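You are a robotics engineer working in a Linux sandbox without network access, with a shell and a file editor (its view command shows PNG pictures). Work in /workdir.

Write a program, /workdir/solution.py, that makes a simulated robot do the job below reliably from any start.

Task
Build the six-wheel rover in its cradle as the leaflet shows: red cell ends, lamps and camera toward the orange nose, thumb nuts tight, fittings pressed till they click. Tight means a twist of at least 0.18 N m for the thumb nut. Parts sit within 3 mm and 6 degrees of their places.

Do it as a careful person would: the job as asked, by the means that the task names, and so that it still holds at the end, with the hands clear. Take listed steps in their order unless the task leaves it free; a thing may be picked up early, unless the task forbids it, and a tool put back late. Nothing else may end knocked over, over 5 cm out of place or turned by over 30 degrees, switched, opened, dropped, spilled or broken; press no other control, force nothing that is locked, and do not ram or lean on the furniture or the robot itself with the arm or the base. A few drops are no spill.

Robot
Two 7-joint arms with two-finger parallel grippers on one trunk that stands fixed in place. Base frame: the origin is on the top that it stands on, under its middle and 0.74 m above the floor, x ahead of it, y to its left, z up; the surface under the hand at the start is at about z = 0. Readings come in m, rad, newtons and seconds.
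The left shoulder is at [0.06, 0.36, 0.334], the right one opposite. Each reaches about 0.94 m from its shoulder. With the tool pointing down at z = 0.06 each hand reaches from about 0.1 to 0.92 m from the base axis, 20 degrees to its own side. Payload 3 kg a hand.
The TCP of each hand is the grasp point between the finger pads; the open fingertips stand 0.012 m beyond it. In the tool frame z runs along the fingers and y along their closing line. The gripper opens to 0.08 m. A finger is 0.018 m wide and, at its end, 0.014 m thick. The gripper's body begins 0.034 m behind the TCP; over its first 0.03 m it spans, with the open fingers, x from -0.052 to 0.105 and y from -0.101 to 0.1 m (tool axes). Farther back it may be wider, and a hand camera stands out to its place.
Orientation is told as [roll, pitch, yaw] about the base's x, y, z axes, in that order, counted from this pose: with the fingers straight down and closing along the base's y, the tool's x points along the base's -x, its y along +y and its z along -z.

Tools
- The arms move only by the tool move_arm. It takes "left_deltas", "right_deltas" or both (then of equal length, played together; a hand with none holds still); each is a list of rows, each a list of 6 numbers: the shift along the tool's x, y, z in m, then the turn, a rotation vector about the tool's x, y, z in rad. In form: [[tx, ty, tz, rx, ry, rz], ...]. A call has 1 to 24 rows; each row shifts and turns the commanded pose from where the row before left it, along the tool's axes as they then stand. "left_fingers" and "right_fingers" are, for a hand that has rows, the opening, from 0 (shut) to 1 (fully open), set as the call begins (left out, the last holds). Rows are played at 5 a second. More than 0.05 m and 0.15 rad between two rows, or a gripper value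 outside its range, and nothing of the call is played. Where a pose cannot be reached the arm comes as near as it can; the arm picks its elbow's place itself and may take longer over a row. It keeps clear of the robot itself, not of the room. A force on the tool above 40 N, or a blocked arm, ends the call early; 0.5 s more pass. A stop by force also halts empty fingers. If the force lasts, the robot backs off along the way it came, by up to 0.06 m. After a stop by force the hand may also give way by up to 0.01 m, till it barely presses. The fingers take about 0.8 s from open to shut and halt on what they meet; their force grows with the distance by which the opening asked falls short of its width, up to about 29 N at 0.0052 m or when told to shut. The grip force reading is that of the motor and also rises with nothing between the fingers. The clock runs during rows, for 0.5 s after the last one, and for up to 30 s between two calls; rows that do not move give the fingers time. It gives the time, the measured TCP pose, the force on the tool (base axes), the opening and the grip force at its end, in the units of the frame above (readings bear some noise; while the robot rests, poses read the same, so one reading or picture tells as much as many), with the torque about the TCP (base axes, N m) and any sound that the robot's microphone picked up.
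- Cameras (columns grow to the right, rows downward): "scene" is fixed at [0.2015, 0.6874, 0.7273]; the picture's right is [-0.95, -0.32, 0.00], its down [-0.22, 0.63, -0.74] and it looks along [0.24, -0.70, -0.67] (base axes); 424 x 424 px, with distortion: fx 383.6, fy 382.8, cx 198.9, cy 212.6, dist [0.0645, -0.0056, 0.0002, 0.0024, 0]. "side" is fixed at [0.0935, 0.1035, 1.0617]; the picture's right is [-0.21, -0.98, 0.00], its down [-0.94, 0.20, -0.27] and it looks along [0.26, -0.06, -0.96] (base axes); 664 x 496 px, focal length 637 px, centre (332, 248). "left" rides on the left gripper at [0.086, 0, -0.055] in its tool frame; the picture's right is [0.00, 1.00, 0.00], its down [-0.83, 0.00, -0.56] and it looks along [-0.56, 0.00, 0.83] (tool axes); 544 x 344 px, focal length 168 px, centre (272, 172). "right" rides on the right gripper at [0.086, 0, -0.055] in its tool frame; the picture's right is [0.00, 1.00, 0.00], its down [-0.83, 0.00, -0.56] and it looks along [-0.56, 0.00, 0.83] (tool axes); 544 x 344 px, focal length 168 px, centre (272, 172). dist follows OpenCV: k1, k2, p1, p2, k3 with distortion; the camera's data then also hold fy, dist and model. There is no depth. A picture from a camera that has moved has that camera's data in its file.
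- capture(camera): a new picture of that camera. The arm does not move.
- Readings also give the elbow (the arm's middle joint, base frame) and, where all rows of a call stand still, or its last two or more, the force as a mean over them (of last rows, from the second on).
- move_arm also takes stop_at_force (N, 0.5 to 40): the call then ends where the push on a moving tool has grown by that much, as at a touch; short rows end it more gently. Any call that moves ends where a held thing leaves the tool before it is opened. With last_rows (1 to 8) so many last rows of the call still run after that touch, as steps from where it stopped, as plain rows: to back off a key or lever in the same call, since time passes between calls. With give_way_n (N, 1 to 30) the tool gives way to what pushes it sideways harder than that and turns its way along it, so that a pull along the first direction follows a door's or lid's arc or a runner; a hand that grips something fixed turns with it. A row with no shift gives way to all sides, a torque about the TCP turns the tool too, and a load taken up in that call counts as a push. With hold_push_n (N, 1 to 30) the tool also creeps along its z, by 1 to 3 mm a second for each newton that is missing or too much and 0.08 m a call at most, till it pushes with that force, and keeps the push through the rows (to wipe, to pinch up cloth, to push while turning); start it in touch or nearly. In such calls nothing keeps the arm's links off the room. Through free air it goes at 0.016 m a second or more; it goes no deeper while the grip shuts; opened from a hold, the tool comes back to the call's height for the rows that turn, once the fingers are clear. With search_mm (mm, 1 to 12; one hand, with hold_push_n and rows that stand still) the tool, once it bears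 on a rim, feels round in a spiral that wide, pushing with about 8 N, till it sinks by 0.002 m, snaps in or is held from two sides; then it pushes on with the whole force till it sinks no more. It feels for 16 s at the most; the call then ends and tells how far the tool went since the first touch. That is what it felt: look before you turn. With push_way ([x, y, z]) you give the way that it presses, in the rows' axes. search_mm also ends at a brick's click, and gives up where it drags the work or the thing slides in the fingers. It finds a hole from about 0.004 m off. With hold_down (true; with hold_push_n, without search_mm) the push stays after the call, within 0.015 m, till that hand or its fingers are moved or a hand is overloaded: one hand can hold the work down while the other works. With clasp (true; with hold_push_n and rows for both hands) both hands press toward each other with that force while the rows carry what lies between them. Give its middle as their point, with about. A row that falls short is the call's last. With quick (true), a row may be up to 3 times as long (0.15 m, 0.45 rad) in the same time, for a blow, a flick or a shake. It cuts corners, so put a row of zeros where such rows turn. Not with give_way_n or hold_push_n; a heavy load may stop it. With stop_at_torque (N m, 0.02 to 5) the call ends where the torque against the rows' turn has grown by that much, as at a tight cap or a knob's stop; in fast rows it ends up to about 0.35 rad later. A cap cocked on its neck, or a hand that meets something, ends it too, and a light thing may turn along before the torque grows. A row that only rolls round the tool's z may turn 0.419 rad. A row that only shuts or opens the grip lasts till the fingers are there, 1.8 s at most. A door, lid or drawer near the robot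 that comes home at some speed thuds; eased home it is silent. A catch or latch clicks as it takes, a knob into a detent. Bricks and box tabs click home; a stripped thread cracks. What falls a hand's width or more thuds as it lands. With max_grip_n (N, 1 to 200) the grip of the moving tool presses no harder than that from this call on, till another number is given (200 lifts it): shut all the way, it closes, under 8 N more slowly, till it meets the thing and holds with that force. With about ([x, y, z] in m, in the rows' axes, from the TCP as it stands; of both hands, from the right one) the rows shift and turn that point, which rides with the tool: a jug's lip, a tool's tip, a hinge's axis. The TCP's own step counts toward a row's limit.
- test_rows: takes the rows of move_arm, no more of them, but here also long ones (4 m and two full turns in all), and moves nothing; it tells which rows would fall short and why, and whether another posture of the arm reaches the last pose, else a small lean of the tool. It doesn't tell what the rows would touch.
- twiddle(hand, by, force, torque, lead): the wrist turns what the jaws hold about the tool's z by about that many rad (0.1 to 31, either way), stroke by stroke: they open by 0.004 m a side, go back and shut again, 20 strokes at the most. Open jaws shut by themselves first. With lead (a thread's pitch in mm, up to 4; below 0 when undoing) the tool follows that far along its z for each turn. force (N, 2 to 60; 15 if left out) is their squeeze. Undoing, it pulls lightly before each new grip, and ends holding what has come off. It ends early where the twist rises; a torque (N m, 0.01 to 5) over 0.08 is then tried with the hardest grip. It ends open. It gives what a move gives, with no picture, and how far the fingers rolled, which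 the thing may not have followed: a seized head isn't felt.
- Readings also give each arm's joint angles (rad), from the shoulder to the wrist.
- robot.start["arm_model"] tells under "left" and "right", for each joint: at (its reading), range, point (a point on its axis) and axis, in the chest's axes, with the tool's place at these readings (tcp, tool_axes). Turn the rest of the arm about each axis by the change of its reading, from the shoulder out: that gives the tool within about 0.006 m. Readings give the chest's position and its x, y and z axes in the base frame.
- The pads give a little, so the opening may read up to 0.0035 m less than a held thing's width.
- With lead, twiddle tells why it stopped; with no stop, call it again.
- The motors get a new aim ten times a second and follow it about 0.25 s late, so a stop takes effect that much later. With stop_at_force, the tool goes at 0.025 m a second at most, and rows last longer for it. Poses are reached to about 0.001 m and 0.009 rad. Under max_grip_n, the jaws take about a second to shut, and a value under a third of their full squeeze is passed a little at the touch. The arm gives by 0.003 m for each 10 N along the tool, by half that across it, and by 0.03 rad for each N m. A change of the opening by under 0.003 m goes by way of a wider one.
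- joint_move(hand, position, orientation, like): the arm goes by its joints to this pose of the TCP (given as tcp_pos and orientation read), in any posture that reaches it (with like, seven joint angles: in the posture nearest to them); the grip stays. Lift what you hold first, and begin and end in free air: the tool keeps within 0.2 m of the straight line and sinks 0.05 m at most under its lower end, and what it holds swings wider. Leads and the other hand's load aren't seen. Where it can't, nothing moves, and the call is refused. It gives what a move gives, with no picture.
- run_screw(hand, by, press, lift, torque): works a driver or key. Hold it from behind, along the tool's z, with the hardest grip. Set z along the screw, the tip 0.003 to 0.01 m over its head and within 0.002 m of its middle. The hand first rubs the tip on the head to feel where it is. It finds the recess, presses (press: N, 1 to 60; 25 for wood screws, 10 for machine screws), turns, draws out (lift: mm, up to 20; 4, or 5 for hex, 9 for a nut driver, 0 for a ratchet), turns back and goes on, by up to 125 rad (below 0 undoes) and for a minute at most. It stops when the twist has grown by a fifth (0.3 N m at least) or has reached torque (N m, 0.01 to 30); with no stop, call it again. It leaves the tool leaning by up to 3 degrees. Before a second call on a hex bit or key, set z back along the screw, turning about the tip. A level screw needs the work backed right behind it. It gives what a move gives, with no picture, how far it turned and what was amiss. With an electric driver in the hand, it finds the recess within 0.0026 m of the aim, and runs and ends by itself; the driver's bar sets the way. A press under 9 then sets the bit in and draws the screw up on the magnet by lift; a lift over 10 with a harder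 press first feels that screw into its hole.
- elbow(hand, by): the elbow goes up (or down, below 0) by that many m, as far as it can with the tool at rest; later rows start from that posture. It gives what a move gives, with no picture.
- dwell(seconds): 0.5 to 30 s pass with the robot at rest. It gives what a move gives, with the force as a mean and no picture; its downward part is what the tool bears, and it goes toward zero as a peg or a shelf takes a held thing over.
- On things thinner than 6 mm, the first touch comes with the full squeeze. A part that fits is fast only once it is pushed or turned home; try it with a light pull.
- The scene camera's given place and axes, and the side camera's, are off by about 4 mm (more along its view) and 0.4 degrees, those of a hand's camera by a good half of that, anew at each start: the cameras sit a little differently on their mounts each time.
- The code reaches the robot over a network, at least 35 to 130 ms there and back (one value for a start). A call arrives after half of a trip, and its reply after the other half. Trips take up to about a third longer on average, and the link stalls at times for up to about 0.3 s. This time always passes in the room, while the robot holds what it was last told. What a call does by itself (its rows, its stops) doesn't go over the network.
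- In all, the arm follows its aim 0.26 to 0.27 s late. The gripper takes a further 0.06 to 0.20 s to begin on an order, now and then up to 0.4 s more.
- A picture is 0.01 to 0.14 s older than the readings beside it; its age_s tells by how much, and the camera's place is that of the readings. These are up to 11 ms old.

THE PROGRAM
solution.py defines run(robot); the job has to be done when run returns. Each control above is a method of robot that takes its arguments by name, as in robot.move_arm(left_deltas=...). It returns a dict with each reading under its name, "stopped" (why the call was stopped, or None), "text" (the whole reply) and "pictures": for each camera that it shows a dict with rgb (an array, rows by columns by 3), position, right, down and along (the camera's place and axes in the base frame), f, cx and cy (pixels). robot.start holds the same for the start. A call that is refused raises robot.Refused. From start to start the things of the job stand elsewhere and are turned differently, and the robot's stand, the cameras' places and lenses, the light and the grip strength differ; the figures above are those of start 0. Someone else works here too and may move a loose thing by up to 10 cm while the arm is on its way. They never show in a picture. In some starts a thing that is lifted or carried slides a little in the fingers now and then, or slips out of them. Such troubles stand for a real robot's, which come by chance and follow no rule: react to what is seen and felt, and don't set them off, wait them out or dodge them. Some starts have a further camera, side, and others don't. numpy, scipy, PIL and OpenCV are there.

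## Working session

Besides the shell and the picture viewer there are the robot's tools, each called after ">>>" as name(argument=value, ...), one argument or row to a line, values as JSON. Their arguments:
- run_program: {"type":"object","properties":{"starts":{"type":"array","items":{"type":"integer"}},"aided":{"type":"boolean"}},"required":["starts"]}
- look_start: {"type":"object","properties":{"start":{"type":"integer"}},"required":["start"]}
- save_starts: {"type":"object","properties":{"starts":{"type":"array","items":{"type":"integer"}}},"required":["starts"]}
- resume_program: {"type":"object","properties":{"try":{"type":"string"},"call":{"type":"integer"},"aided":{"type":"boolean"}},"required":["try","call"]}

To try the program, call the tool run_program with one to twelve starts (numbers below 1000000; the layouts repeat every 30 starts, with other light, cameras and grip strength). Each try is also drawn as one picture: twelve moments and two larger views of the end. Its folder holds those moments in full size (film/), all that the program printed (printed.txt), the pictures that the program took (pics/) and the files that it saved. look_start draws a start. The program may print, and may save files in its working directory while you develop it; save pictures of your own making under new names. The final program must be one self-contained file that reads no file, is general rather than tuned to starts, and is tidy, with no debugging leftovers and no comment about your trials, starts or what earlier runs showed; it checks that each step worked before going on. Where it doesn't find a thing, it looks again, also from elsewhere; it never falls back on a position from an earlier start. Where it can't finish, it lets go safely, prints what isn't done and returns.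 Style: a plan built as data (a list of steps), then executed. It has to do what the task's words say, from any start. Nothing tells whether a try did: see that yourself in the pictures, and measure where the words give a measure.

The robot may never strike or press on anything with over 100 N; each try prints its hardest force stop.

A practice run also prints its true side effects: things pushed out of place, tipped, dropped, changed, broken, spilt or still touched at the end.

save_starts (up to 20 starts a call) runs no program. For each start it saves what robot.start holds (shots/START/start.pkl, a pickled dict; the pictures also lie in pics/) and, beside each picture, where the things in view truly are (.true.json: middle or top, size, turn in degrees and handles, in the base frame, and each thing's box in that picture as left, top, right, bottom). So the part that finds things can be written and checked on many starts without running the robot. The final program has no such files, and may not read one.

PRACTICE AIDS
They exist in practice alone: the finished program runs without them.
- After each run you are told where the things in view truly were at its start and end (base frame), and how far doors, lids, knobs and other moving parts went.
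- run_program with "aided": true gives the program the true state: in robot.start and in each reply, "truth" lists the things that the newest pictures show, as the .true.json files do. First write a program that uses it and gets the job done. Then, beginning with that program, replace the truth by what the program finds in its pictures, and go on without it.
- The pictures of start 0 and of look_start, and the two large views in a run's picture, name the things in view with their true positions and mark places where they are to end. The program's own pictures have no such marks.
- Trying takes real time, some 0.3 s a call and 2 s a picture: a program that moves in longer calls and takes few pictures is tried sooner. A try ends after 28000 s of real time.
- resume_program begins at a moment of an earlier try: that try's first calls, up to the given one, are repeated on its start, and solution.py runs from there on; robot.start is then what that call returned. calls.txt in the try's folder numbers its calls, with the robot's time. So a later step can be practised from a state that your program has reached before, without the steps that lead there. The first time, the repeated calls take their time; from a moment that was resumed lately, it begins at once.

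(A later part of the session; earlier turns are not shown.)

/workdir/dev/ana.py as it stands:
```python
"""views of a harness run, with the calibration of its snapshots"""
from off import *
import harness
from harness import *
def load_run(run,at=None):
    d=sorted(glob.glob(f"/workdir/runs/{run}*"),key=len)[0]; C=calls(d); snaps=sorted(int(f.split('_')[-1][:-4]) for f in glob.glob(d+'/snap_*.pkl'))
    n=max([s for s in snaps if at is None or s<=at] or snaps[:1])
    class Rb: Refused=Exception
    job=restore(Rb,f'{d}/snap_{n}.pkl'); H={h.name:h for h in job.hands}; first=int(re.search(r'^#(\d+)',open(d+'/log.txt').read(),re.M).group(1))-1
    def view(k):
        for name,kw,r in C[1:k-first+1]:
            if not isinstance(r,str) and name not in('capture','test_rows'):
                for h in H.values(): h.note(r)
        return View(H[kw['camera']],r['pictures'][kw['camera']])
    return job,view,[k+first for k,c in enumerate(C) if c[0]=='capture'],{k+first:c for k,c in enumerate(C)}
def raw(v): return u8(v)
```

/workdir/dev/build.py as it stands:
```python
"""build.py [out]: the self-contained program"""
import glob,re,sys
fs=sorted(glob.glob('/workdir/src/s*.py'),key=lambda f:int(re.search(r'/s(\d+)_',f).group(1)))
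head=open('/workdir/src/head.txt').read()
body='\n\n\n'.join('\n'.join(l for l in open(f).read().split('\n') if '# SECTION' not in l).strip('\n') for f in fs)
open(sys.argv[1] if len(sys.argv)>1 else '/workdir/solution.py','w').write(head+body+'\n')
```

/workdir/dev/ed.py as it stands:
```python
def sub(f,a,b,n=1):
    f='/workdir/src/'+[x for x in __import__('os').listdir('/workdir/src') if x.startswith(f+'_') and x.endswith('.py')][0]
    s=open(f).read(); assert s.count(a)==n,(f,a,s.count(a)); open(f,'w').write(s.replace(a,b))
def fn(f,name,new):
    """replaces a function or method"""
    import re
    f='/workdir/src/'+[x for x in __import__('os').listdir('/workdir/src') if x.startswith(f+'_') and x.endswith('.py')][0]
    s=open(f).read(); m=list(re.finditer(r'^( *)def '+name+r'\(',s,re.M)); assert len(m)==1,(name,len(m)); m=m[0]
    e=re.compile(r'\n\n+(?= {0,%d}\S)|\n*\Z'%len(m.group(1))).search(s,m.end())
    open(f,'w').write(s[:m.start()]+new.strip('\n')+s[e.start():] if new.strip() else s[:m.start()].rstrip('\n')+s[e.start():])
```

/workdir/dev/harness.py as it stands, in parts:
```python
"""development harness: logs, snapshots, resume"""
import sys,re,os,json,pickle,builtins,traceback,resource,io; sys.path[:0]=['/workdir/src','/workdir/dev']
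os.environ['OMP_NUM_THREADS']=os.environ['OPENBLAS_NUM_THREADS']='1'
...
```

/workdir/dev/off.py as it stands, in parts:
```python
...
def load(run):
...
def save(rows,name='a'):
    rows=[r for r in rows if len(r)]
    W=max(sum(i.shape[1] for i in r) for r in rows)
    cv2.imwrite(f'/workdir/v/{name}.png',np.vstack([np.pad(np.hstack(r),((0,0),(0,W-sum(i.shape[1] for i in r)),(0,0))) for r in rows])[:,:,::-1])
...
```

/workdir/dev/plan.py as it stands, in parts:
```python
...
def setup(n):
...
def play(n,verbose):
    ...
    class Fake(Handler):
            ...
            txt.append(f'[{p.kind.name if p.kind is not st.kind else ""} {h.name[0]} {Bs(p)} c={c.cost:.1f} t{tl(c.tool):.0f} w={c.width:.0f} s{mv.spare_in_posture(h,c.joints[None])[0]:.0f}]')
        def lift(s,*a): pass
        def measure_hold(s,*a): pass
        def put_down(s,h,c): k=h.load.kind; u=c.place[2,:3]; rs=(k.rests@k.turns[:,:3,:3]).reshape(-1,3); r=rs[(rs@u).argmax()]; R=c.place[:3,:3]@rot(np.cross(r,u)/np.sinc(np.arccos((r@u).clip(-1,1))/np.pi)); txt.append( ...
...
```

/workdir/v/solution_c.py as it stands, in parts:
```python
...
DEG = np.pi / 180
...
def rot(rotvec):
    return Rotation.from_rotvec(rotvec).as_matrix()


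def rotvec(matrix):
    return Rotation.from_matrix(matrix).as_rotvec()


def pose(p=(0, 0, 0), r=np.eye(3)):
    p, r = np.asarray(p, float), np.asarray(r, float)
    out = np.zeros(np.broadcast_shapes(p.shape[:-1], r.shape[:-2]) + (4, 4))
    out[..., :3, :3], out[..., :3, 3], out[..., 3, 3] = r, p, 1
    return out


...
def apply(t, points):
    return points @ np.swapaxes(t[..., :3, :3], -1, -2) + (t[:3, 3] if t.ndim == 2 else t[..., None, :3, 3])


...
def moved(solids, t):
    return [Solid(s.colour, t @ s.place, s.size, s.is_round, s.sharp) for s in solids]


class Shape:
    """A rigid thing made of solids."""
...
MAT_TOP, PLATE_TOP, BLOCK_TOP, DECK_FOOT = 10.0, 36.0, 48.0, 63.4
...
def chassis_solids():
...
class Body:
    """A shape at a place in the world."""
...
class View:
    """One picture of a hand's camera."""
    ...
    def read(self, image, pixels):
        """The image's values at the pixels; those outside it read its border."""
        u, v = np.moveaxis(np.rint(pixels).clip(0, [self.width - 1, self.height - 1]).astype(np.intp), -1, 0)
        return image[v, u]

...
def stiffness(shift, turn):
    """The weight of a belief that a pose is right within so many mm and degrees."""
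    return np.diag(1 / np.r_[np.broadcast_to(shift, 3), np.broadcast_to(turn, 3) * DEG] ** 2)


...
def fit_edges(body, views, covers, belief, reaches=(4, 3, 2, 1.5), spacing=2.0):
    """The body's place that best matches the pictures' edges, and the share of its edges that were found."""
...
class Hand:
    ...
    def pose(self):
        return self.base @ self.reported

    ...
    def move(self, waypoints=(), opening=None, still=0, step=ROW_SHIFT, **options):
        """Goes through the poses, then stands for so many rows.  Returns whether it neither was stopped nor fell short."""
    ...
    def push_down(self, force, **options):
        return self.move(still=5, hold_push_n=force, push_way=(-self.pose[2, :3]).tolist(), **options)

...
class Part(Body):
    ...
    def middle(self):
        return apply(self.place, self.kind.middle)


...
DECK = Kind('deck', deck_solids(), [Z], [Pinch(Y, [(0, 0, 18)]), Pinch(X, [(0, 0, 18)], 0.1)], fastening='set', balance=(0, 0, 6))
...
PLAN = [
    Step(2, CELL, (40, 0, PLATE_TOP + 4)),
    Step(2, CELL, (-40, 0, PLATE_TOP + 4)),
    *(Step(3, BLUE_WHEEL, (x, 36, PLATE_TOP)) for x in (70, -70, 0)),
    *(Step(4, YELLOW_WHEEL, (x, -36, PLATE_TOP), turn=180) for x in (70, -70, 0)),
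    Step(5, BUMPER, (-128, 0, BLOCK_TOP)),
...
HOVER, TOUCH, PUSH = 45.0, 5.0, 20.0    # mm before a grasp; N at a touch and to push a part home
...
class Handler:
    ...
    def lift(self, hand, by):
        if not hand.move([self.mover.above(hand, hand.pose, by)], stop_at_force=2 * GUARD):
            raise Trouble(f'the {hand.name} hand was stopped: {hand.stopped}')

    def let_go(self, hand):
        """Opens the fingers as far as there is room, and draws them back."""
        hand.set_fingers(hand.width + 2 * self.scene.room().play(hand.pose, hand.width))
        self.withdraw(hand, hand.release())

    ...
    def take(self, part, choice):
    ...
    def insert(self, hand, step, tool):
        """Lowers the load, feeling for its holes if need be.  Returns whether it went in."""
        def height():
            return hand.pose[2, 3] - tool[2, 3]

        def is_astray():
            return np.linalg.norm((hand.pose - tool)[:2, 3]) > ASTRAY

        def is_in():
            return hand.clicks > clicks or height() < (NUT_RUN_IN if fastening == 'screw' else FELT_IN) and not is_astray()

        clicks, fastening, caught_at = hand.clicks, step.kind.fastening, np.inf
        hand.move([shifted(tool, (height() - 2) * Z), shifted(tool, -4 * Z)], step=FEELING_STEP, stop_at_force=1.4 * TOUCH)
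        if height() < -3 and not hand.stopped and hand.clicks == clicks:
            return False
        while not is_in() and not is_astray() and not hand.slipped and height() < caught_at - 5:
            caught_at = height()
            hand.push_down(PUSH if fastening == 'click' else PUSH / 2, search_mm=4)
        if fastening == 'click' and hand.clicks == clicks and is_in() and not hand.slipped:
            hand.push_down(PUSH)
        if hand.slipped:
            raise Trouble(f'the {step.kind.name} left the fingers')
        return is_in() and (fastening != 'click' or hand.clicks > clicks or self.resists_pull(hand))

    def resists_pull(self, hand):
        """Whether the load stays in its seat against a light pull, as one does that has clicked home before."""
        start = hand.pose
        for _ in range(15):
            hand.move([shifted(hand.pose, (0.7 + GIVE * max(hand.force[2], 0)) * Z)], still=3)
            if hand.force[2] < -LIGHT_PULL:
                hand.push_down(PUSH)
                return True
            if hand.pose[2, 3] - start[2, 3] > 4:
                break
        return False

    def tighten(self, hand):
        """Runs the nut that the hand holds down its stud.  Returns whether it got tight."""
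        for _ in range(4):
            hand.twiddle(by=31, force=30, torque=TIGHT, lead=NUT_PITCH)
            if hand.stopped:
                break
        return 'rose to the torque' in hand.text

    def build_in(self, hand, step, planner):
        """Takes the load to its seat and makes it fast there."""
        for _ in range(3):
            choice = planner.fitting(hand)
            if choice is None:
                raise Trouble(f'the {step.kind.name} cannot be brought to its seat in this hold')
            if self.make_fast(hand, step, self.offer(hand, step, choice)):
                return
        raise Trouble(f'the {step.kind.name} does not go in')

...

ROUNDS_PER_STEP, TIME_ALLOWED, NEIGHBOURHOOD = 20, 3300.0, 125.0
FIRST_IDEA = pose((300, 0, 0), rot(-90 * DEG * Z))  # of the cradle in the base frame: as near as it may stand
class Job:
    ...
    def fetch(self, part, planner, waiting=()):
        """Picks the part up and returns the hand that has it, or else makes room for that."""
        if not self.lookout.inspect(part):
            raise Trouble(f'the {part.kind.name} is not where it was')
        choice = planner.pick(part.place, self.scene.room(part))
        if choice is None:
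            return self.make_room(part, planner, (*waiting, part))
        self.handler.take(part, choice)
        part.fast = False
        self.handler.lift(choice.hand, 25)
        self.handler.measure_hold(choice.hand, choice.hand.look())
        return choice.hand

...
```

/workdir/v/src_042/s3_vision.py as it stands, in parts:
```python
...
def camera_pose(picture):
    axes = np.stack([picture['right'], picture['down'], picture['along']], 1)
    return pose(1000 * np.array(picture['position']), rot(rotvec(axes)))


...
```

```bash
cd /workdir; head -12 runs/043_start129/printed.txt | cut -c1-200; grep -n "class View" -A22 src/s3_vision.py | cut -c1-150; grep -n "def cradle_solids" -A9 src/s2_models.py | cut -c1-170;  grep -n "def chassis_solids" -A12 src/s2_models.py | cut -c1-170; cat > dev/t129.py <<'E'
import sys,glob,json; sys.path[:0]=['/workdir/src','/workdir/dev']
from s12_job import *
from PIL import Image
d='/workdir/runs/043_start129'
ps=sorted(glob.glob(d+'/pics/*_left.json')+glob.glob(d+'/pics/*_right.json'),key=lambda p:int(p.split('/')[-1].split('_')[0]))
out=[]
for p in ps:
    j=json.load(open(p)); e=1000*np.array(j['position']); a=np.array(j['along'])
    if abs(e[0]-350)<130 and abs(e[1]-50)<230 and e[2]<190: out.append(p.split('/')[-1][:-5].replace('_left','l').replace('_right','r')+'(%d,%d,%d)'%tuple(e))
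print(len(ps),' '.join(out))
print(json.load(open(ps[5])).keys())
E
python dev/t129.py | cut -c1-5000; grep -n twiddle runs/043_start129/calls.txt | head -20 | tr '\n' ' '
```

```text
In step 2, cell at x = 40 mm: the right hand was stopped (stopped (right hand): the held thing left the tool; the commanded pose is now the measured one).
Done: step 2, cell at x = 40 mm.
In step 2, cell at x = -40 mm: the right hand was stopped: stopped in row 1 (right hand): the held thing left the tool; the commanded pose is now the measured one.
In step 2, cell at x = -40 mm: something is in the way where the yellow wheel was to be put down.
In step 2, cell at x = -40 mm: the right hand did not arrive (stopped in row 1 (right hand): the held thing left the tool; the commanded pose is now the measured one).
Done: step 2, cell at x = -40 mm.
Done: step 3, blue wheel at x = 70 mm.
In step 3, blue wheel at x = -70 mm: the left hand did not arrive (stopped in row 1 (left hand): the held thing left the tool; the commanded pose is now the measured one).
Done: step 3, blue wheel at x = -70 mm.
In step 3, blue wheel at x = 0 mm: the left hand was stopped (stopped (left hand): the held thing left the tool; the commanded pose is now the measured one).
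Done: step 3, blue wheel at x = 0 mm.
Done: step 4, yellow wheel at x = 70 mm.
20:class View:
21-    """One picture of a hand's camera."""
22-
23-    def __init__(self, hand, picture):
24-        self.hand, self.opening = hand, hand.opening
25-        self.rgb = np.ascontiguousarray(picture['rgb'])
26-        self.height, self.width = self.rgb.shape[:2]
27-        self.focal, self.centre = picture['f'], np.array([picture['cx'], picture['cy']]) - 0.5
28-        self.reported = shifted(camera_pose(picture), -hand.camera_bias)
29-        self.free, self.misfits = self.clear_of_gripper(), None
30-
31-    @property
32-    def camera(self):
33-        return self.hand.base @ self.reported @ self.hand.mount_error
34-
35-    @property
36-    def eye(self):
37-        return self.camera[:3, 3]
38-
39-    @property
40-    def tool(self):
41-        return self.hand.base @ self.reported @ inv(self.hand.mount)
42-
43:def cradle_solids():
44-    solids = [box('wood', 139.8, 47.9, (MAT_TOP, PLATE_TOP - 5.5))]
45-    return solids + [box('wood', (32.1 * e, 37.9 * e), (50.6 * f, 56.4 * f), (MAT_TOP, PLATE_TOP))
46-                     for e in BOTH for f in BOTH]
47-
48-
49-def ground_solids():
50-    return [box('table', 645, (-400, WALL), (-30, 0), sharp=False),
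51-            box('grey', 380, (-125, 195), (0, MAT_TOP), sharp=False)]
52-
23:def chassis_solids():
24-    z = PLATE_TOP
25-    solids = [box('teal', 104.7, 49.9, (z - 5.5, z))]
26-    for side, colour in ((1, 'blue'), (-1, 'yellow')):
27-        solids += pegs(colour, [(x + 9 * e, 36 * side) for x in (-70, 0, 70) for e in BOTH], z)
28-    for e, colour in ((1, 'orange'), (-1, 'teal')):
29-        solids += [box(colour, (104.7 * e, 139.8 * e), 24.8, (z - 5.5, BLOCK_TOP)),
30-                   rod('teal', 7, (z, DECK_FOOT), (96 * e, 0)),
31-                   rod('steel', 3, (DECK_FOOT, z + 41), (96 * e, 0)),
32-                   rod('steel', (3, 2), (z + 41, z + 44), (96 * e, 0), sharp=False)]
33-        solids += pegs(colour, [(128 * e, 14), (128 * e, -14)], BLOCK_TOP)
34-        solids += [box('teal', (92.2 * e, 99.8 * e), (34.2 * f, 41.8 * f), (z, DECK_FOOT)) for f in BOTH]
35-        for x in (18 * e, 62 * e):
500 015l(281,11,179) 042r(280,90,176) 059r(332,153,164) 061r(270,42,134) 066r(317,196,138) 071r(321,196,117) 084r(340,-90,160) 088r(343,-32,161) 093r(340,-32,141) 098r(351,77,160) 100r(351,77,135) 106r(350,73,163) 218r(338,259,125) 222r(333,258,106) 223r(333,258,106) 283r(246,-37,156) 298l(350,183,130) 300l(351,183,106) 306l(352,184,136) 328l(413,64,181) 330l(413,66,154) 334l(413,66,177) 336l(263,-114,189) 348l(298,-92,156) 352l(296,-94,137) 362l(293,-70,158) 365l(303,-88,154) 370l(301,-91,135) 375l(413,205,182) 377l(413,206,157) 381l(412,206,179) 453l(403,-98,159) 468l(412,8,172) 482r(297,167,169) 486r(297,167,150) 491r(289,-105,180) 493r(290,-106,155) 498r(288,-106,179) 500r(270,-14,162) 502r(363,100,132) 516r(227,-47,88) 524r(274,153,146) 535r(289,24,165) 537r(290,23,139) 541r(290,19,163) 560l(288,136,181) 562l(289,136,155) 566l(290,135,179) 586l(239,168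,106) 618r(351,99,168) 620r(351,99,143) 624r(351,103,174) 628r(291,28,122) 648l(230,-5,153) 665r(352,-152,172) 667r(351,-150,149) 673r(352,-151,172) 675r(352,-149,148) 680r(351,-150,172) 682r(352,-150,148) 686r(351,-149,159) 690r(370,-178,116) 696r(383,-179,161) 700r(445,-72,131) 715l(458,-169,144) 737l(444,-177,151) 777r(350,-3,169) 778r(350,-3,169) 782r(412,-124,136) 792r(445,-71,129) 797r(408,-114,135) 801r(405,-111,116) 804r(351,-3,169) 806r(351,-4,144) 811r(351,-10,175) 826r(461,242,131) 845r(425,49,154) 849r(423,48,134) 855r(276,48,174) 864r(380,234,119) 902l(393,-119,184) 904l(391,-117,160) 914l(422,-92,186) 927l(425,255,122) 961l(410,88,179) 963l(409,86,160) 976l(433,97,182) 977l(433,97,182) 979l(397,228,182) 984r(272,136,179) 988r(273,135,157) 990r(266,123,178) 992r(266,123,155) 998r(266,123,179) 1000r(269,124,161) 1005r(269,124,184) 1007r(271,125,165) 1011r(270,127,174) 1022r(441,94,176) 1026r(358,45,176) 1032r(262,141,176) 1035r(471,144,142) 1040r(464,144,124) 1042r(430,164,183) 1044r(427,167,160) 1046r(427,167,159) 1056r(344,51,181) 1060r(427,195,181) 1062r(450,84,147) 1065r(374,260,106) 1072r(342,52,186) 1076r(425,197,185) 1078r(450,83,146) 1081r(441,210,101) 1094r(343,51,186) 1097r(405,89,186) 1104r(382,70,185) 1109r(388,229,181) 1112r(405,89,185) 1119r(402,84,186) 1123r(293,62,181) 1126r(404,89,186) 1133r(369,63,185) 1137r(389,229,181) 1140r(405,89,185) 1147r(404,87,185) 1151r(293,63,180) 1154r(405,88,185) 1162r(404,86,185) 1166r(293,63,181) 1169r(405,87,186) 1176r(403,86,185) 1180r(293,63,180) 1183r(405,86,185) 1190r(404,87,185) 1200r(342,50,181) 1203r(405,88,185) 1210r(403,84,186) 1214r(294,62,180) 1217r(405,89,186) 1225r(404,85,184) 1244r(360,65,165) 1247r(360,65,165) 1258r(265,50,121) 1269r(238,-14,186) 1271r(240,-14,160) 1291r(383,51,181) 1293r(384,51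,188) 1295r(384,51,163) 1302r(385,51,187) 1304r(386,50,162) 1306r(391,54,147) 1313r(388,51,183) 1315r(390,53,148) 1320r(389,52,160) 1332r(272,46,123) 1345r(255,-60,169) 1405r(359,-37,186) 1409r(356,-41,170) 1429r(359,-37,188) 1433r(355,-39,172) 1453r(359,-37,188) 1457r(355,-39,171) 1478r(360,-38,187) 1482r(355,-38,171) 1502r(359,-37,189) 1506r(357,-38,172) 1544l(458,154,166) 1546l(459,155,156) 1579r(243,-24,140) 1601r(456,-79,149) 1610r(457,-175,148) 1615r(384,-119,124) 1617r(384,-118,99) 1621r(384,-136,123) 1654r(291,-47,121) 1663r(226,-100,139) 1667r(383,-118,171) 1669r(384,-117,144) 1674r(388,-137,171)
dict_keys(['position', 'right', 'down', 'along', 'f', 'cx', 'cy', 'age_s'])
847:847 1569.2 s twiddle 848:848 1630.1 s twiddle 849:849 1665.6 s twiddle 904:904 1817.5 s twiddle 905:905 1879.9 s twiddle 906:906 1944.8 s twiddle 983:983 2105.0 s twiddle 1035:1035 2188.0 s twiddle 1049:1049 2219.0 s twiddle 1063:1063 2250.7 s twiddle 1077:1077 2282.3 s twiddle 1091:1091 2311.7 s twiddle 1105:1105 2341.1 s twiddle 1119:1119 2371.2 s twiddle 1139:1139 2406.8 s twiddle 1153:1153 2436.3 s twiddle 
```

```bash
cd /workdir; cat > dev/t129b.py <<'E'
from plan import *
from PIL import Image
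d='/workdir/runs/043_start129'
job=setup(9); H={h.name[0]:h for h in job.hands}
def view(tag):
    h=H[tag[-1]]; h.camera_bias=np.zeros(3); f=f"{d}/pics/{tag[:-1]}_{h.name}"; j=json.load(open(f+'.json')); j['rgb']=np.array(Image.open(f+'.png').convert('RGB')); h.opening=80
    return View(h,j)
def rover(n):
    sol=list(chassis_solids())
    for st in PLAN[:n]: sol+=moved(st.kind.shape.solids,(PLAN[10].seat if st.on is DECK else pose())@st.seat)
    return Shape(sol)
for tags,n in ((['500r','502r'],5),(['566l','541r'],7),(['624r','628r'],9),(['686r','690r'],9),(['811r','782r'],9),(['855r','864r'],11),(['914l','927l'],11),(['976l','979l'],11),(['1022r','1026r','1032r'],11),(['1056r','1060r','1062r'],11),(['1094r','1109r','1123r'],11),(['1200r','1214r','1225r'],11),(['1409r','1429r'],11)):
    vs=[view(t) for t in tags]; sh=rover(n); cs=[np.zeros(v.free.shape) for v in vs]
    fits=[fit_edges(Body(sh,s),vs,cs,stiffness(3,3),(6,5,4,3,2,1.5)) for s in (pose(),pose((-3,5,3),rot(-3*DEG*X)),pose((0,5,0)))]
    P,s=max(fits,key=lambda f:f[1]); print(tags,'sup %.2f'%s,I(apply(P,40*Z)-40*Z),(rotvec(P[:3,:3])/DEG).round(1))
E
cd dev; timeout 100 python t129b.py
```

```text
['500r', '502r'] sup 0.35 [-2, 6, -3] [ 1.4 -0.2  0.6]
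['566l', '541r'] sup 0.47 [1, 3, 2] [-0.1  0.2 -0. ]
['624r', '628r'] sup 0.33 [-2, 0, -1] [0.1 0.7 0.1]
['686r', '690r'] sup 0.48 [-1, 0, 1] [-0.2  1.   0.2]
['811r', '782r'] sup 0.66 [-4, 1, 0] [0.3 0.4 0.1]
['855r', '864r'] sup 0.27 [-1, -5, 2] [-7.5 -0.3 -0.2]
['914l', '927l'] sup 0.63 [1, -1, 2] [ 0.9 -0.2 -0.3]
['976l', '979l'] sup 0.53 [3, 7, 3] [-0.1 -0.3 -0. ]
['1022r', '1026r', '1032r'] sup 0.38 [3, 4, 0] [-0.9  0.2 -1. ]
['1056r', '1060r', '1062r'] sup 0.38 [1, 1, 2] [1.  0.4 1. ]
['1094r', '1109r', '1123r'] sup 0.37 [-2, 0, 0] [ 0.4 -1.1  2. ]
['1200r', '1214r', '1225r'] sup 0.45 [1, 0, 2] [ 1.3 -0.6  2.5]
['1409r', '1429r'] sup 0.38 [5, 5, 1] [-1.4  0.1 -1.2]
```

```bash
cd /workdir; python - <<'E'
from PIL import Image,ImageDraw
d='runs/043_start129/pics/'
tags=['811_right','902_left','904_left','914_left','976_left','979_left','1022_right','1026_right','1032_right','1044_right','1065_right','1081_right']
o=Image.new('RGB',(1280,810))
for k,t in enumerate(tags):
    im=Image.open(d+t+'.png').convert('RGB').crop((272-110,20,272+110,205)).resize((320,270),Image.LANCZOS); ImageDraw.Draw(im).text((3,3),t,fill=(255,255,0)); o.paste(im,(320*(k%4),270*(k//4)))
o.save('v/a.png')
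E
```

```text
(no output)
```

View /workdir/v/a.png

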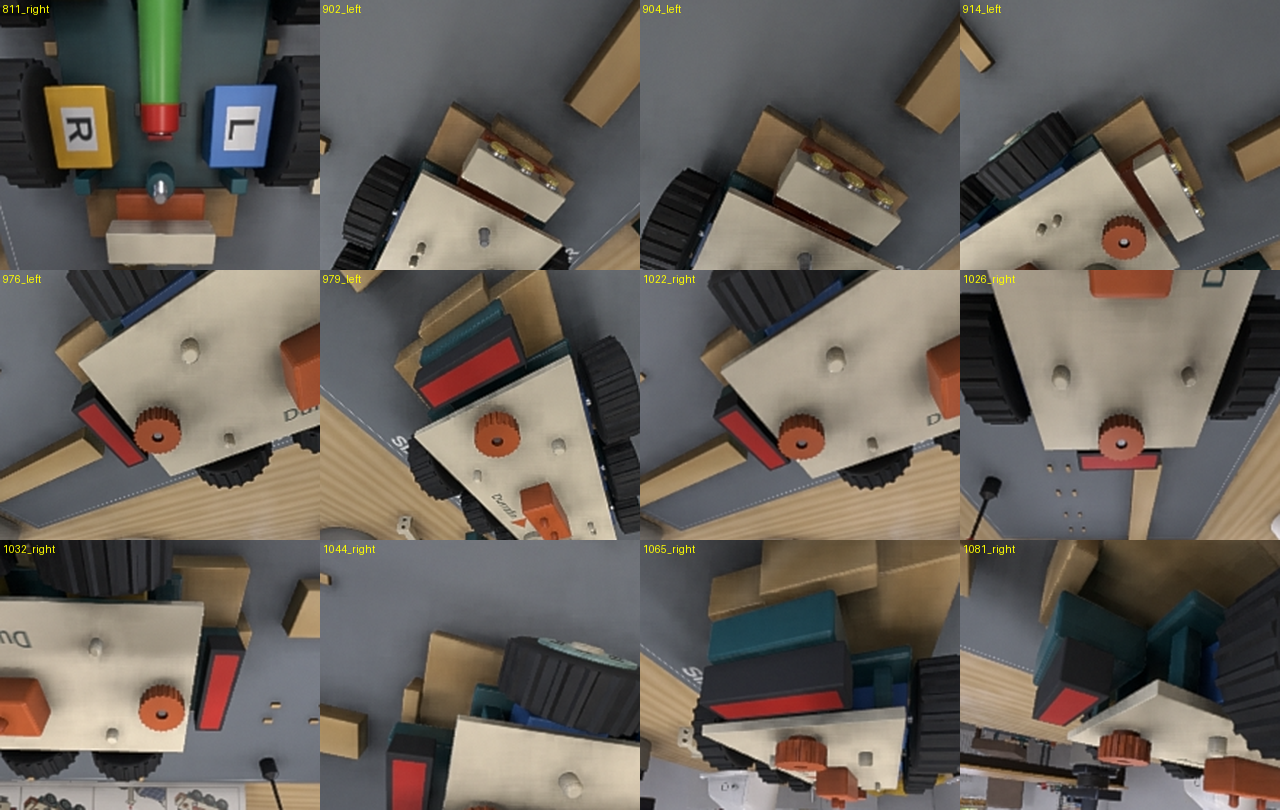

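```bash
cd /workdir/dev; cp -r ../src ../v/src_043; python - <<'E'
from ed import *
sub('s11',"        return is_in() and (fastening != 'click' or hand.clicks > clicks or self.resists_pull(hand))\n",
"""        if fastening == 'click':
            return hand.clicks > clicks or is_in() and self.resists_pull(hand)
        return is_in() or fastening == 'screw' and self.resists_pull(hand)
""")
sub('s11',"as one does that has clicked home before.","as one does that has clicked home or is on its thread.")
sub('s11',"""                hand.push_down(PUSH)
                return True""","""                hand.move([start])
                return True""")
sub('s11',"    def build_in(self, hand, step, planner):",'''    def stays_on_stud(self, hand):
        """Whether the load is a nut that would take the rover along if it were lifted; that is screwed down and let go."""
        part = hand.load
        if part.kind.fastening != 'screw' or part.middle[2] < DECK_FOOT or not self.resists_pull(hand):
            return False
        part.fast = -hand.pose[2, 2] > np.cos(8 * DEG) and self.tighten(hand)
        self.let_go(hand)
        return True

    def build_in(self, hand, step, planner):''')
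sub('s12',"""        self.handler.take(part, choice)
        part.fast = False
""","""        self.handler.take(part, choice)
        if self.handler.stays_on_stud(choice.hand):
            return None
        part.fast = False
""")
sub('s12',"Picks the part up and returns the hand that has it, or else makes room for that.","Picks the part up and returns the hand that has it, or else does what has to come first.")
sub('s12',"TIME_ALLOWED, NEIGHBOURHOOD = 20, 3300.0","TIME_ALLOWED, NEIGHBOURHOOD = 20, 3600.0")
import re
s=open('plan.py').read().replace("        def lift(s,*a): pass","        def lift(s,*a): pass\n        def stays_on_stud(s,*a): return False"); open('plan.py','w').write(s)
E
cd ..; python dev/build.py; cp solution.py v/solution_d.py; python -c "import solution" && awk 'length>140' solution.py; diff v/solution_c.py solution.py
```

```text
2407c2407,2409
<         return is_in() and (fastening != 'click' or hand.clicks > clicks or self.resists_pull(hand))
---
>         if fastening == 'click':
>             return hand.clicks > clicks or is_in() and self.resists_pull(hand)
>         return is_in() or fastening == 'screw' and self.resists_pull(hand)
2410c2412
<         """Whether the load stays in its seat against a light pull, as one does that has clicked home before."""
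---
>         """Whether the load stays in its seat against a light pull, as one does that has clicked home or is on its thread."""
2415c2417
<                 hand.push_down(PUSH)
---
>                 hand.move([start])
2428a2431,2439
>     def stays_on_stud(self, hand):
>         """Whether the load is a nut that would take the rover along if it were lifted; that is screwed down and let go."""
>         part = hand.load
>         if part.kind.fastening != 'screw' or part.middle[2] < DECK_FOOT or not self.resists_pull(hand):
>             return False
>         part.fast = -hand.pose[2, 2] > np.cos(8 * DEG) and self.tighten(hand)
>         self.let_go(hand)
>         return True
> 
2456c2467
< ROUNDS_PER_STEP, TIME_ALLOWED, NEIGHBOURHOOD = 20, 3300.0, 125.0
---
> ROUNDS_PER_STEP, TIME_ALLOWED, NEIGHBOURHOOD = 20, 3600.0, 125.0
2498c2509
<         """Picks the part up and returns the hand that has it, or else makes room for that."""
---
>         """Picks the part up and returns the hand that has it, or else does what has to come first."""
2504a2516,2517
>         if self.handler.stays_on_stud(choice.hand):
>             return None
```

>>> run_program(
  starts=[223,247,316],
)

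```text
start 223: the program ran to its end; ended at 1388 s after 681 calls; force stops 0; side effects: none; picture: runs/044_start223/film.png
truly, at the start (base frame, m): rover deck middle [0.495, -0.05, 0.036], turned -90.0 degrees; sample canister middle [0.544, -0.289, 0.027], turned 99.0 degrees; green cell middle [0.369, 0.15, 0.019], turned 74.0 degrees; green cell middle [0.508, 0.111, 0.019], turned -45.0 degrees; yellow wheel unit middle [0.27, 0.13, 0.039], turned 93.0 degrees; yellow wheel unit middle [0.365, 0.287, 0.039], turned 139.0 degrees; yellow wheel unit middle [0.177, 0.259, 0.023], turned 45.0 degrees; blue wheel unit middle [0.337, -0.253, 0.039], turned -90.0 degrees; blue wheel unit middle [0.184, -0.168, 0.023], turned -59.0 degrees; blue wheel unit middle [0.405, -0.347, 0.039], turned 99.0 degrees; headlamp bar middle [0.213, -0.033, 0.016], turned 65.0 degrees; rear bumper middle [0.506, 0.262, 0.018], turned -87.0 degrees; thumb nut middle [0.25, 0.312, 0.017], turned -88.0 degrees; thumb nut middle [0.448, 0.25, 0.017], turned 66.0 degrees; camera mast middle [0.5, -0.23, 0.055], turned -90.0 degrees; rover camera middle [0.245, -0.244, 0.021], turned -154.0 degrees
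truly, at the end (base frame, m): rover deck middle [0.35, -0.05, 0.079], turned -90.0 degrees; sample canister middle [0.323, -0.11, 0.083], turned 104.0 degrees; green cell middle [0.35, -0.01, 0.049], turned -90.0 degrees; green cell middle [0.35, -0.09, 0.049], turned -91.0 degrees; yellow wheel unit middle [0.302, -0.12, 0.048], turned -90.0 degrees; yellow wheel unit middle [0.303, 0.02, 0.048], turned -90.0 degrees; yellow wheel unit middle [0.303, -0.05, 0.048], turned -89.0 degrees; blue wheel unit middle [0.397, -0.12, 0.048], turned -90.0 degrees; blue wheel unit middle [0.398, -0.05, 0.048], turned -91.0 degrees; blue wheel unit middle [0.398, 0.02, 0.048], turned -90.0 degrees; headlamp bar middle [0.349, -0.178, 0.057], turned -90.0 degrees; rear bumper middle [0.351, 0.078, 0.056], turned -91.0 degrees; thumb nut middle [0.351, 0.046, 0.074], turned -105.0 degrees; thumb nut middle [0.35, -0.146, 0.074], turned 85.0 degrees; camera mast middle [0.377, -0.112, 0.112], turned -90.0 degrees; rover camera middle [0.377, -0.112, 0.16], turned -91.0 degrees
Done: step 2, cell at x = 40 mm.
Done: step 2, cell at x = -40 mm.
Done: step 3, blue wheel at x = 70 mm.
In step 3, blue wheel at x = -70 mm: the left hand was stopped (stopped (left hand): the held thing left the tool; the commanded pose is now the measured one).
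Done: step 3, blue wheel at x = -70 mm.
Done: step 3, blue wheel at x = 0 mm.
Done: step 4, yellow wheel at x = 70 mm.
Done: step 4, yellow wheel at x = -70 mm.
In step 4, yellow wheel at x = 0 mm: the right hand was stopped (stopped (right hand): the held thing left the tool; the commanded pose is now the measured one).
Done: step 4, yellow wheel at x = 0 mm.
In step 5, bumper at x = -128 mm: the fingers did not get down to the bumper.
Done: step 5, bumper at x = -128 mm.
In step 5, lamp bar at x = 128 mm: the left hand was stopped: stopped in row 1 (left hand): the held thing left the tool; the commanded pose is now the measured one.
Done: step 5, lamp bar at x = 128 mm.
Done: step 6, deck at x = 0 mm.
Done: step 7, thumb nut at x = 96 mm.
Done: step 7, thumb nut at x = -96 mm.
Done: step 8, canister at x = 60 mm.
Done: step 8, solar panel at x = 0 mm.
Done: step 9, dish at x = -64 mm.
Done: step 9, whip at x = -64 mm.
Done: step 9, mast at x = 62 mm.
Done: step 10, camera at x = 0 mm.

start 247: the program ran to its end; ended at 1743 s after 901 calls; force stops 0; side effects: none; picture: runs/044_start247/film.png
truly, at the start (base frame, m): rover deck middle [0.495, -0.05, 0.036], turned -90.0 degrees; sample canister middle [0.397, -0.226, 0.027], turned -169.0 degrees; green cell middle [0.487, 0.268, 0.019], turned -127.0 degrees; green cell middle [0.583, 0.29, 0.009], turned -81.0 degrees; yellow wheel unit middle [0.236, 0.266, 0.039], turned 45.0 degrees; yellow wheel unit middle [0.396, 0.267, 0.039], turned 90.0 degrees; yellow wheel unit middle [0.238, 0.121, 0.039], turned -39.0 degrees; blue wheel unit middle [0.407, -0.289, 0.039], turned 114.0 degrees; blue wheel unit middle [0.337, -0.325, 0.039], turned -90.0 degrees; blue wheel unit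 middle [0.142, -0.235, 0.023], turned -138.0 degrees; headlamp bar middle [0.269, -0.348, 0.019], turned -85.0 degrees; rear bumper middle [0.268, -0.038, 0.018], turned 164.0 degrees; thumb nut middle [0.401, 0.132, 0.017], turned -3.0 degrees; thumb nut middle [0.584, 0.216, 0.007], turned -20.0 degrees; camera mast middle [0.5, -0.23, 0.055], turned -90.0 degrees; rover camera middle [0.552, -0.332, 0.019], turned 87.0 degrees
truly, at the end (base frame, m): rover deck middle [0.35, -0.051, 0.079], turned -90.0 degrees; sample canister middle [0.323, -0.11, 0.083], turned -178.0 degrees; green cell middle [0.35, -0.01, 0.049], turned -90.0 degrees; green cell middle [0.35, -0.09, 0.049], turned -89.0 degrees; yellow wheel unit middle [0.303, 0.02, 0.048], turned -91.0 degrees; yellow wheel unit middle [0.303, -0.05, 0.048], turned -90.0 degrees; yellow wheel unit middle [0.303, -0.12, 0.048], turned -91.0 degrees; blue wheel unit middle [0.398, 0.02, 0.048], turned -90.0 degrees; blue wheel unit middle [0.398, -0.12, 0.048], turned -90.0 degrees; blue wheel unit middle [0.398, -0.05, 0.048], turned -89.0 degrees; headlamp bar middle [0.35, -0.178, 0.057], turned -90.0 degrees; rear bumper middle [0.351, 0.078, 0.056], turned 90.0 degrees; thumb nut middle [0.35, -0.146, 0.074], turned -13.0 degrees; thumb nut middle [0.351, 0.046, 0.074], turned -51.0 degrees; camera mast middle [0.378, -0.113, 0.112], turned -90.0 degrees; rover camera middle [0.378, -0.113, 0.16], turned -89.0 degrees
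Done: step 2, cell at x = 40 mm.
In step 2, cell at x = -40 mm: the right hand was stopped (stopped (right hand): the held thing left the tool; the commanded pose is now the measured one).
Done: step 2, cell at x = -40 mm.
Done: step 3, blue wheel at x = 70 mm.
Done: step 3, blue wheel at x = -70 mm.
Done: step 3, blue wheel at x = 0 mm.
In step 4, yellow wheel at x = 70 mm: the left hand was stopped (stopped (left hand): the held thing left the tool; the commanded pose is now the measured one).
Done: step 4, yellow wheel at x = 70 mm.
Done: step 4, yellow wheel at x = -70 mm.
Done: step 4, yellow wheel at x = 0 mm.
In step 5, bumper at x = -128 mm: the left hand was stopped (stopped (left hand): the held thing left the tool; the commanded pose is now the measured one).
In step 5, bumper at x = -128 mm: the bumper is not where it was.
Done: step 5, bumper at x = -128 mm.
Done: step 5, lamp bar at x = 128 mm.
Done: step 6, deck at x = 0 mm.
Done: step 7, thumb nut at x = 96 mm.
In step 7, thumb nut at x = -96 mm: the thumb nut is not where it was.
Done: step 7, thumb nut at x = -96 mm.
Done: step 8, canister at x = 60 mm.
Done: step 8, solar panel at x = 0 mm.
In step 9, dish at x = -64 mm: the right hand was stopped (stopped (right hand): the held thing left the tool; the commanded pose is now the measured one).
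In step 9, dish at x = -64 mm: the fingers shut to 37 mm on the dish.
Done: step 9, dish at x = -64 mm.
Done: step 9, whip at x = -64 mm.
Done: step 9, mast at x = 62 mm.
Done: step 10, camera at x = 0 mm.

start 316: the program ran to its end; ended at 1514 s after 746 calls; force stops 0; side effects: none; picture: runs/044_start316/film.png
truly, at the start (base frame, m): rover deck middle [0.495, -0.05, 0.036], turned -90.0 degrees; sample canister middle [0.462, -0.315, 0.027], turned -146.0 degrees; green cell middle [0.484, 0.281, 0.019], turned -163.0 degrees; green cell middle [0.577, 0.247, 0.009], turned -131.0 degrees; yellow wheel unit middle [0.261, 0.163, 0.039], turned 46.0 degrees; yellow wheel unit middle [0.187, 0.023, 0.023], turned 153.0 degrees; yellow wheel unit middle [0.389, 0.249, 0.039], turned -79.0 degrees; blue wheel unit middle [0.249, -0.202, 0.039], turned -89.0 degrees; blue wheel unit middle [0.252, -0.087, 0.039], turned 13.0 degrees; blue wheel unit middle [0.43, -0.461, 0.023], turned -53.0 degrees; headlamp bar middle [0.227, -0.281, 0.019], turned 25.0 degrees; rear bumper middle [0.536, 0.118, 0.018], turned -3.0 degrees; thumb nut middle [0.487, 0.237, 0.017], turned -173.0 degrees; thumb nut middle [0.234, 0.293, 0.017], turned -116.0 degrees; camera mast middle [0.5, -0.23, 0.055], turned -90.0 degrees; rover camera middle [0.294, -0.469, 0.011], turned -163.0 degrees
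truly, at the end (base frame, m): rover deck middle [0.35, -0.051, 0.079], turned -90.0 degrees; sample canister middle [0.323, -0.111, 0.083], turned 175.0 degrees; green cell middle [0.35, -0.01, 0.049], turned -90.0 degrees; green cell middle [0.35, -0.09, 0.049], turned -90.0 degrees; yellow wheel unit middle [0.302, 0.02, 0.048], turned -90.0 degrees; yellow wheel unit middle [0.302, -0.05, 0.048], turned -90.0 degrees; yellow wheel unit middle [0.302, -0.12, 0.048], turned -90.0 degrees; blue wheel unit middle [0.397, 0.02, 0.048], turned -89.0 degrees; blue wheel unit middle [0.397, -0.12, 0.048], turned -90.0 degrees; blue wheel unit middle [0.397, -0.05, 0.048], turned -90.0 degrees; headlamp bar middle [0.35, -0.178, 0.057], turned -90.0 degrees; rear bumper middle [0.35, 0.078, 0.056], turned -90.0 degrees; thumb nut middle [0.35, -0.146, 0.074], turned 164.0 degrees; thumb nut middle [0.35, 0.046, 0.074], turned -167.0 degrees; camera mast middle [0.378, -0.113, 0.112], turned -90.0 degrees; rover camera middle [0.378, -0.113, 0.16], turned -89.0 degrees
Done: step 2, cell at x = 40 mm.
In step 2, cell at x = -40 mm: the left hand was stopped (stopped (left hand): the held thing left the tool; the commanded pose is now the measured one).
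In step 2, cell at x = -40 mm: the left hand did not arrive (stopped in row 2 (left hand): the held thing left the tool; the commanded pose is now the measured one).
Done: step 2, cell at x = -40 mm.
Done: step 3, blue wheel at x = 70 mm.
Done: step 3, blue wheel at x = -70 mm.
In step 3, blue wheel at x = 0 mm: the right hand did not arrive (stopped in row 1 (right hand): the force on the tool changed by as much as was asked; the commanded pose now lies on the row's line, as far along as the tool got).
In step 3, blue wheel at x = 0 mm: something is in the way where the blue wheel was to be put down.
Going on without that: the right hand did not arrive (right hand out of reach, approached as far as the arm can: row 5 (row 5: the arm would meet the robot's body; short by 0.027 m and 0.105 rad)).
In step 3, blue wheel at x = 0 mm: the blue wheel is not where it was.
In step 3, blue wheel at x = 0 mm: the left hand was stopped (stopped (left hand): the held thing left the tool; the commanded pose is now the measured one).
Done: step 3, blue wheel at x = 0 mm.
Done: step 4, yellow wheel at x = 70 mm.
Done: step 4, yellow wheel at x = -70 mm.
Done: step 4, yellow wheel at x = 0 mm.
Done: step 5, bumper at x = -128 mm.
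Done: step 5, lamp bar at x = 128 mm.
Done: step 6, deck at x = 0 mm.
Done: step 7, thumb nut at x = 96 mm.
Done: step 7, thumb nut at x = -96 mm.
Done: step 8, canister at x = 60 mm.
Done: step 8, solar panel at x = 0 mm.
Done: step 9, dish at x = -64 mm.
Done: step 9, whip at x = -64 mm.
Done: step 9, mast at x = 62 mm.
Done: step 10, camera at x = 0 mm.
```

```bash
cd /workdir; cmp solution.py v/solution_d.py && echo same; ls | head -50; wc -l solution.py
```

```text
same
dev
fallback.py
pics
runs
shots
solution.py
src
start0
tools
v
2646 solution.py
```

>>> run_program(
  starts=[353,394],
)

```text
start 353: the program ran to its end; ended at 1363 s after 675 calls; force stops 0; side effects: none; picture: runs/045_start353/film.png
truly, at the start (base frame, m): rover deck middle [0.495, 0.0, 0.036], turned -90.0 degrees; sample canister middle [0.568, -0.241, 0.017], turned 23.0 degrees; green cell middle [0.449, 0.326, 0.019], turned -117.0 degrees; green cell middle [0.415, 0.059, 0.019], turned 101.0 degrees; yellow wheel unit middle [0.237, 0.135, 0.039], turned -82.0 degrees; yellow wheel unit middle [0.292, 0.22, 0.039], turned -63.0 degrees; yellow wheel unit middle [0.268, 0.325, 0.039], turned 148.0 degrees; blue wheel unit middle [0.337, -0.203, 0.039], turned -90.0 degrees; blue wheel unit middle [0.25, -0.087, 0.039], turned -170.0 degrees; blue wheel unit middle [0.258, -0.337, 0.039], turned -122.0 degrees; headlamp bar middle [0.258, -0.188, 0.019], turned 13.0 degrees; rear bumper middle [0.495, 0.165, 0.018], turned -90.0 degrees; thumb nut middle [0.381, 0.168, 0.017], turned -135.0 degrees; thumb nut middle [0.575, 0.278, 0.007], turned -10.0 degrees; camera mast middle [0.5, -0.18, 0.055], turned -90.0 degrees; rover camera middle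 [0.417, -0.248, 0.021], turned -24.0 degrees
truly, at the end (base frame, m): rover deck middle [0.35, -0.001, 0.079], turned -90.0 degrees; sample canister middle [0.323, -0.061, 0.083], turned 24.0 degrees; green cell middle [0.35, -0.04, 0.049], turned -91.0 degrees; green cell middle [0.35, 0.04, 0.049], turned -90.0 degrees; yellow wheel unit middle [0.303, -0.07, 0.048], turned -90.0 degrees; yellow wheel unit middle [0.302, 0.0, 0.048], turned -90.0 degrees; yellow wheel unit middle [0.302, 0.07, 0.048], turned -90.0 degrees; blue wheel unit middle [0.397, 0.07, 0.048], turned -89.0 degrees; blue wheel unit middle [0.398, -0.07, 0.048], turned -89.0 degrees; blue wheel unit middle [0.397, 0.0, 0.048], turned -90.0 degrees; headlamp bar middle [0.351, -0.128, 0.057], turned -90.0 degrees; rear bumper middle [0.349, 0.128, 0.056], turned -90.0 degrees; thumb nut middle [0.35, -0.096, 0.074], turned -127.0 degrees; thumb nut middle [0.349, 0.096, 0.074], turned -27.0 degrees; camera mast middle [0.378, -0.062, 0.112], turned -90.0 degrees; rover camera middle [0.378, -0.062, 0.16], turned -90.0 degrees
Done: step 2, cell at x = 40 mm.
Done: step 2, cell at x = -40 mm.
Done: step 3, blue wheel at x = 70 mm.
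Done: step 3, blue wheel at x = -70 mm.
Done: step 3, blue wheel at x = 0 mm.
Done: step 4, yellow wheel at x = 70 mm.
In step 4, yellow wheel at x = -70 mm: the yellow wheel is no longer where it was.
In step 4, yellow wheel at x = -70 mm: the yellow wheel is not where it was.
Done: step 4, yellow wheel at x = -70 mm.
Done: step 4, yellow wheel at x = 0 mm.
Done: step 5, bumper at x = -128 mm.
Done: step 5, lamp bar at x = 128 mm.
Done: step 6, deck at x = 0 mm.
Done: step 7, thumb nut at x = 96 mm.
Done: step 7, thumb nut at x = -96 mm.
Done: step 8, canister at x = 60 mm.
Done: step 8, solar panel at x = 0 mm.
Done: step 9, dish at x = -64 mm.
Done: step 9, whip at x = -64 mm.
Done: step 9, mast at x = 62 mm.
Done: step 10, camera at x = 0 mm.

start 394: the program ran to its end; ended at 1637 s after 832 calls; force stops 0; side effects: none; picture: runs/045_start394/film.png
truly, at the start (base frame, m): rover deck middle [0.495, 0.05, 0.036], turned -90.0 degrees; sample canister middle [0.267, -0.042, 0.027], turned 157.0 degrees; green cell middle [0.235, 0.391, 0.019], turned -125.0 degrees; green cell middle [0.451, 0.394, 0.019], turned -50.0 degrees; yellow wheel unit middle [0.358, 0.326, 0.039], turned 64.0 degrees; yellow wheel unit middle [0.25, 0.032, 0.039], turned 85.0 degrees; yellow wheel unit middle [0.241, 0.31, 0.039], turned 94.0 degrees; blue wheel unit middle [0.407, -0.206, 0.039], turned 179.0 degrees; blue wheel unit middle [0.251, -0.233, 0.039], turned 88.0 degrees; blue wheel unit middle [0.566, -0.31, 0.026], turned -93.0 degrees; headlamp bar middle [0.563, -0.202, 0.009], turned 174.0 degrees; rear bumper middle [0.562, 0.326, 0.014], turned 132.0 degrees; thumb nut middle [0.453, 0.275, 0.017], turned 69.0 degrees; thumb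 nut middle [0.553, 0.398, 0.012], turned -29.0 degrees; camera mast middle [0.5, -0.13, 0.055], turned -90.0 degrees; rover camera middle [0.267, -0.337, 0.019], turned 120.0 degrees
truly, at the end (base frame, m): rover deck middle [0.35, 0.051, 0.079], turned -90.0 degrees; sample canister middle [0.323, -0.01, 0.083], turned 24.0 degrees; green cell middle [0.35, 0.09, 0.049], turned -90.0 degrees; yellow wheel unit middle [0.302, -0.02, 0.048], turned -90.0 degrees; yellow wheel unit middle [0.303, 0.12, 0.048], turned -91.0 degrees; yellow wheel unit middle [0.303, 0.05, 0.048], turned -90.0 degrees; blue wheel unit middle [0.397, -0.02, 0.048], turned -90.0 degrees; blue wheel unit middle [0.398, 0.12, 0.048], turned -91.0 degrees; blue wheel unit middle [0.398, 0.05, 0.048], turned -90.0 degrees; headlamp bar middle [0.349, -0.078, 0.057], turned -90.0 degrees; rear bumper middle [0.351, 0.178, 0.056], turned 90.0 degrees; thumb nut middle [0.351, 0.146, 0.074], turned 34.0 degrees; thumb nut middle [0.35, -0.046, 0.074], turned 58.0 degrees; camera mast middle [0.378, -0.012, 0.112], turned -90.0 degrees; rover camera middle [0.378, -0.012, 0.16], turned -91.0 degrees; radio dish middle [0.379, 0.114, 0.09], turned -9.0 degrees
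Done: step 2, cell at x = 40 mm.
Done: step 2, cell at x = -40 mm.
Done: step 3, blue wheel at x = 70 mm.
Done: step 3, blue wheel at x = -70 mm.
Done: step 3, blue wheel at x = 0 mm.
Done: step 4, yellow wheel at x = 70 mm.
Done: step 4, yellow wheel at x = -70 mm.
Done: step 4, yellow wheel at x = 0 mm.
Done: step 5, bumper at x = -128 mm.
Done: step 5, lamp bar at x = 128 mm.
Done: step 6, deck at x = 0 mm.
Done: step 7, thumb nut at x = 96 mm.
Done: step 7, thumb nut at x = -96 mm.
Done: step 8, canister at x = 60 mm.
Done: step 8, solar panel at x = 0 mm.
Done: step 9, dish at x = -64 mm.
Done: step 9, whip at x = -64 mm.
Done: step 9, mast at x = 62 mm.
In step 10, camera at x = 0 mm: the left hand did not arrive (left hand out of reach, approached as far as the arm can: row 2 (row 2: the arm is stretched; short by 0.016 m and 0.0 rad)).
In step 10, camera at x = 0 mm: the right hand did not arrive (right hand out of reach, approached as far as the arm can: row 4 (row 4: the arm would meet the robot's body; short by 0.021 m and 0.122 rad)).
Done: step 10, camera at x = 0 mm.
```

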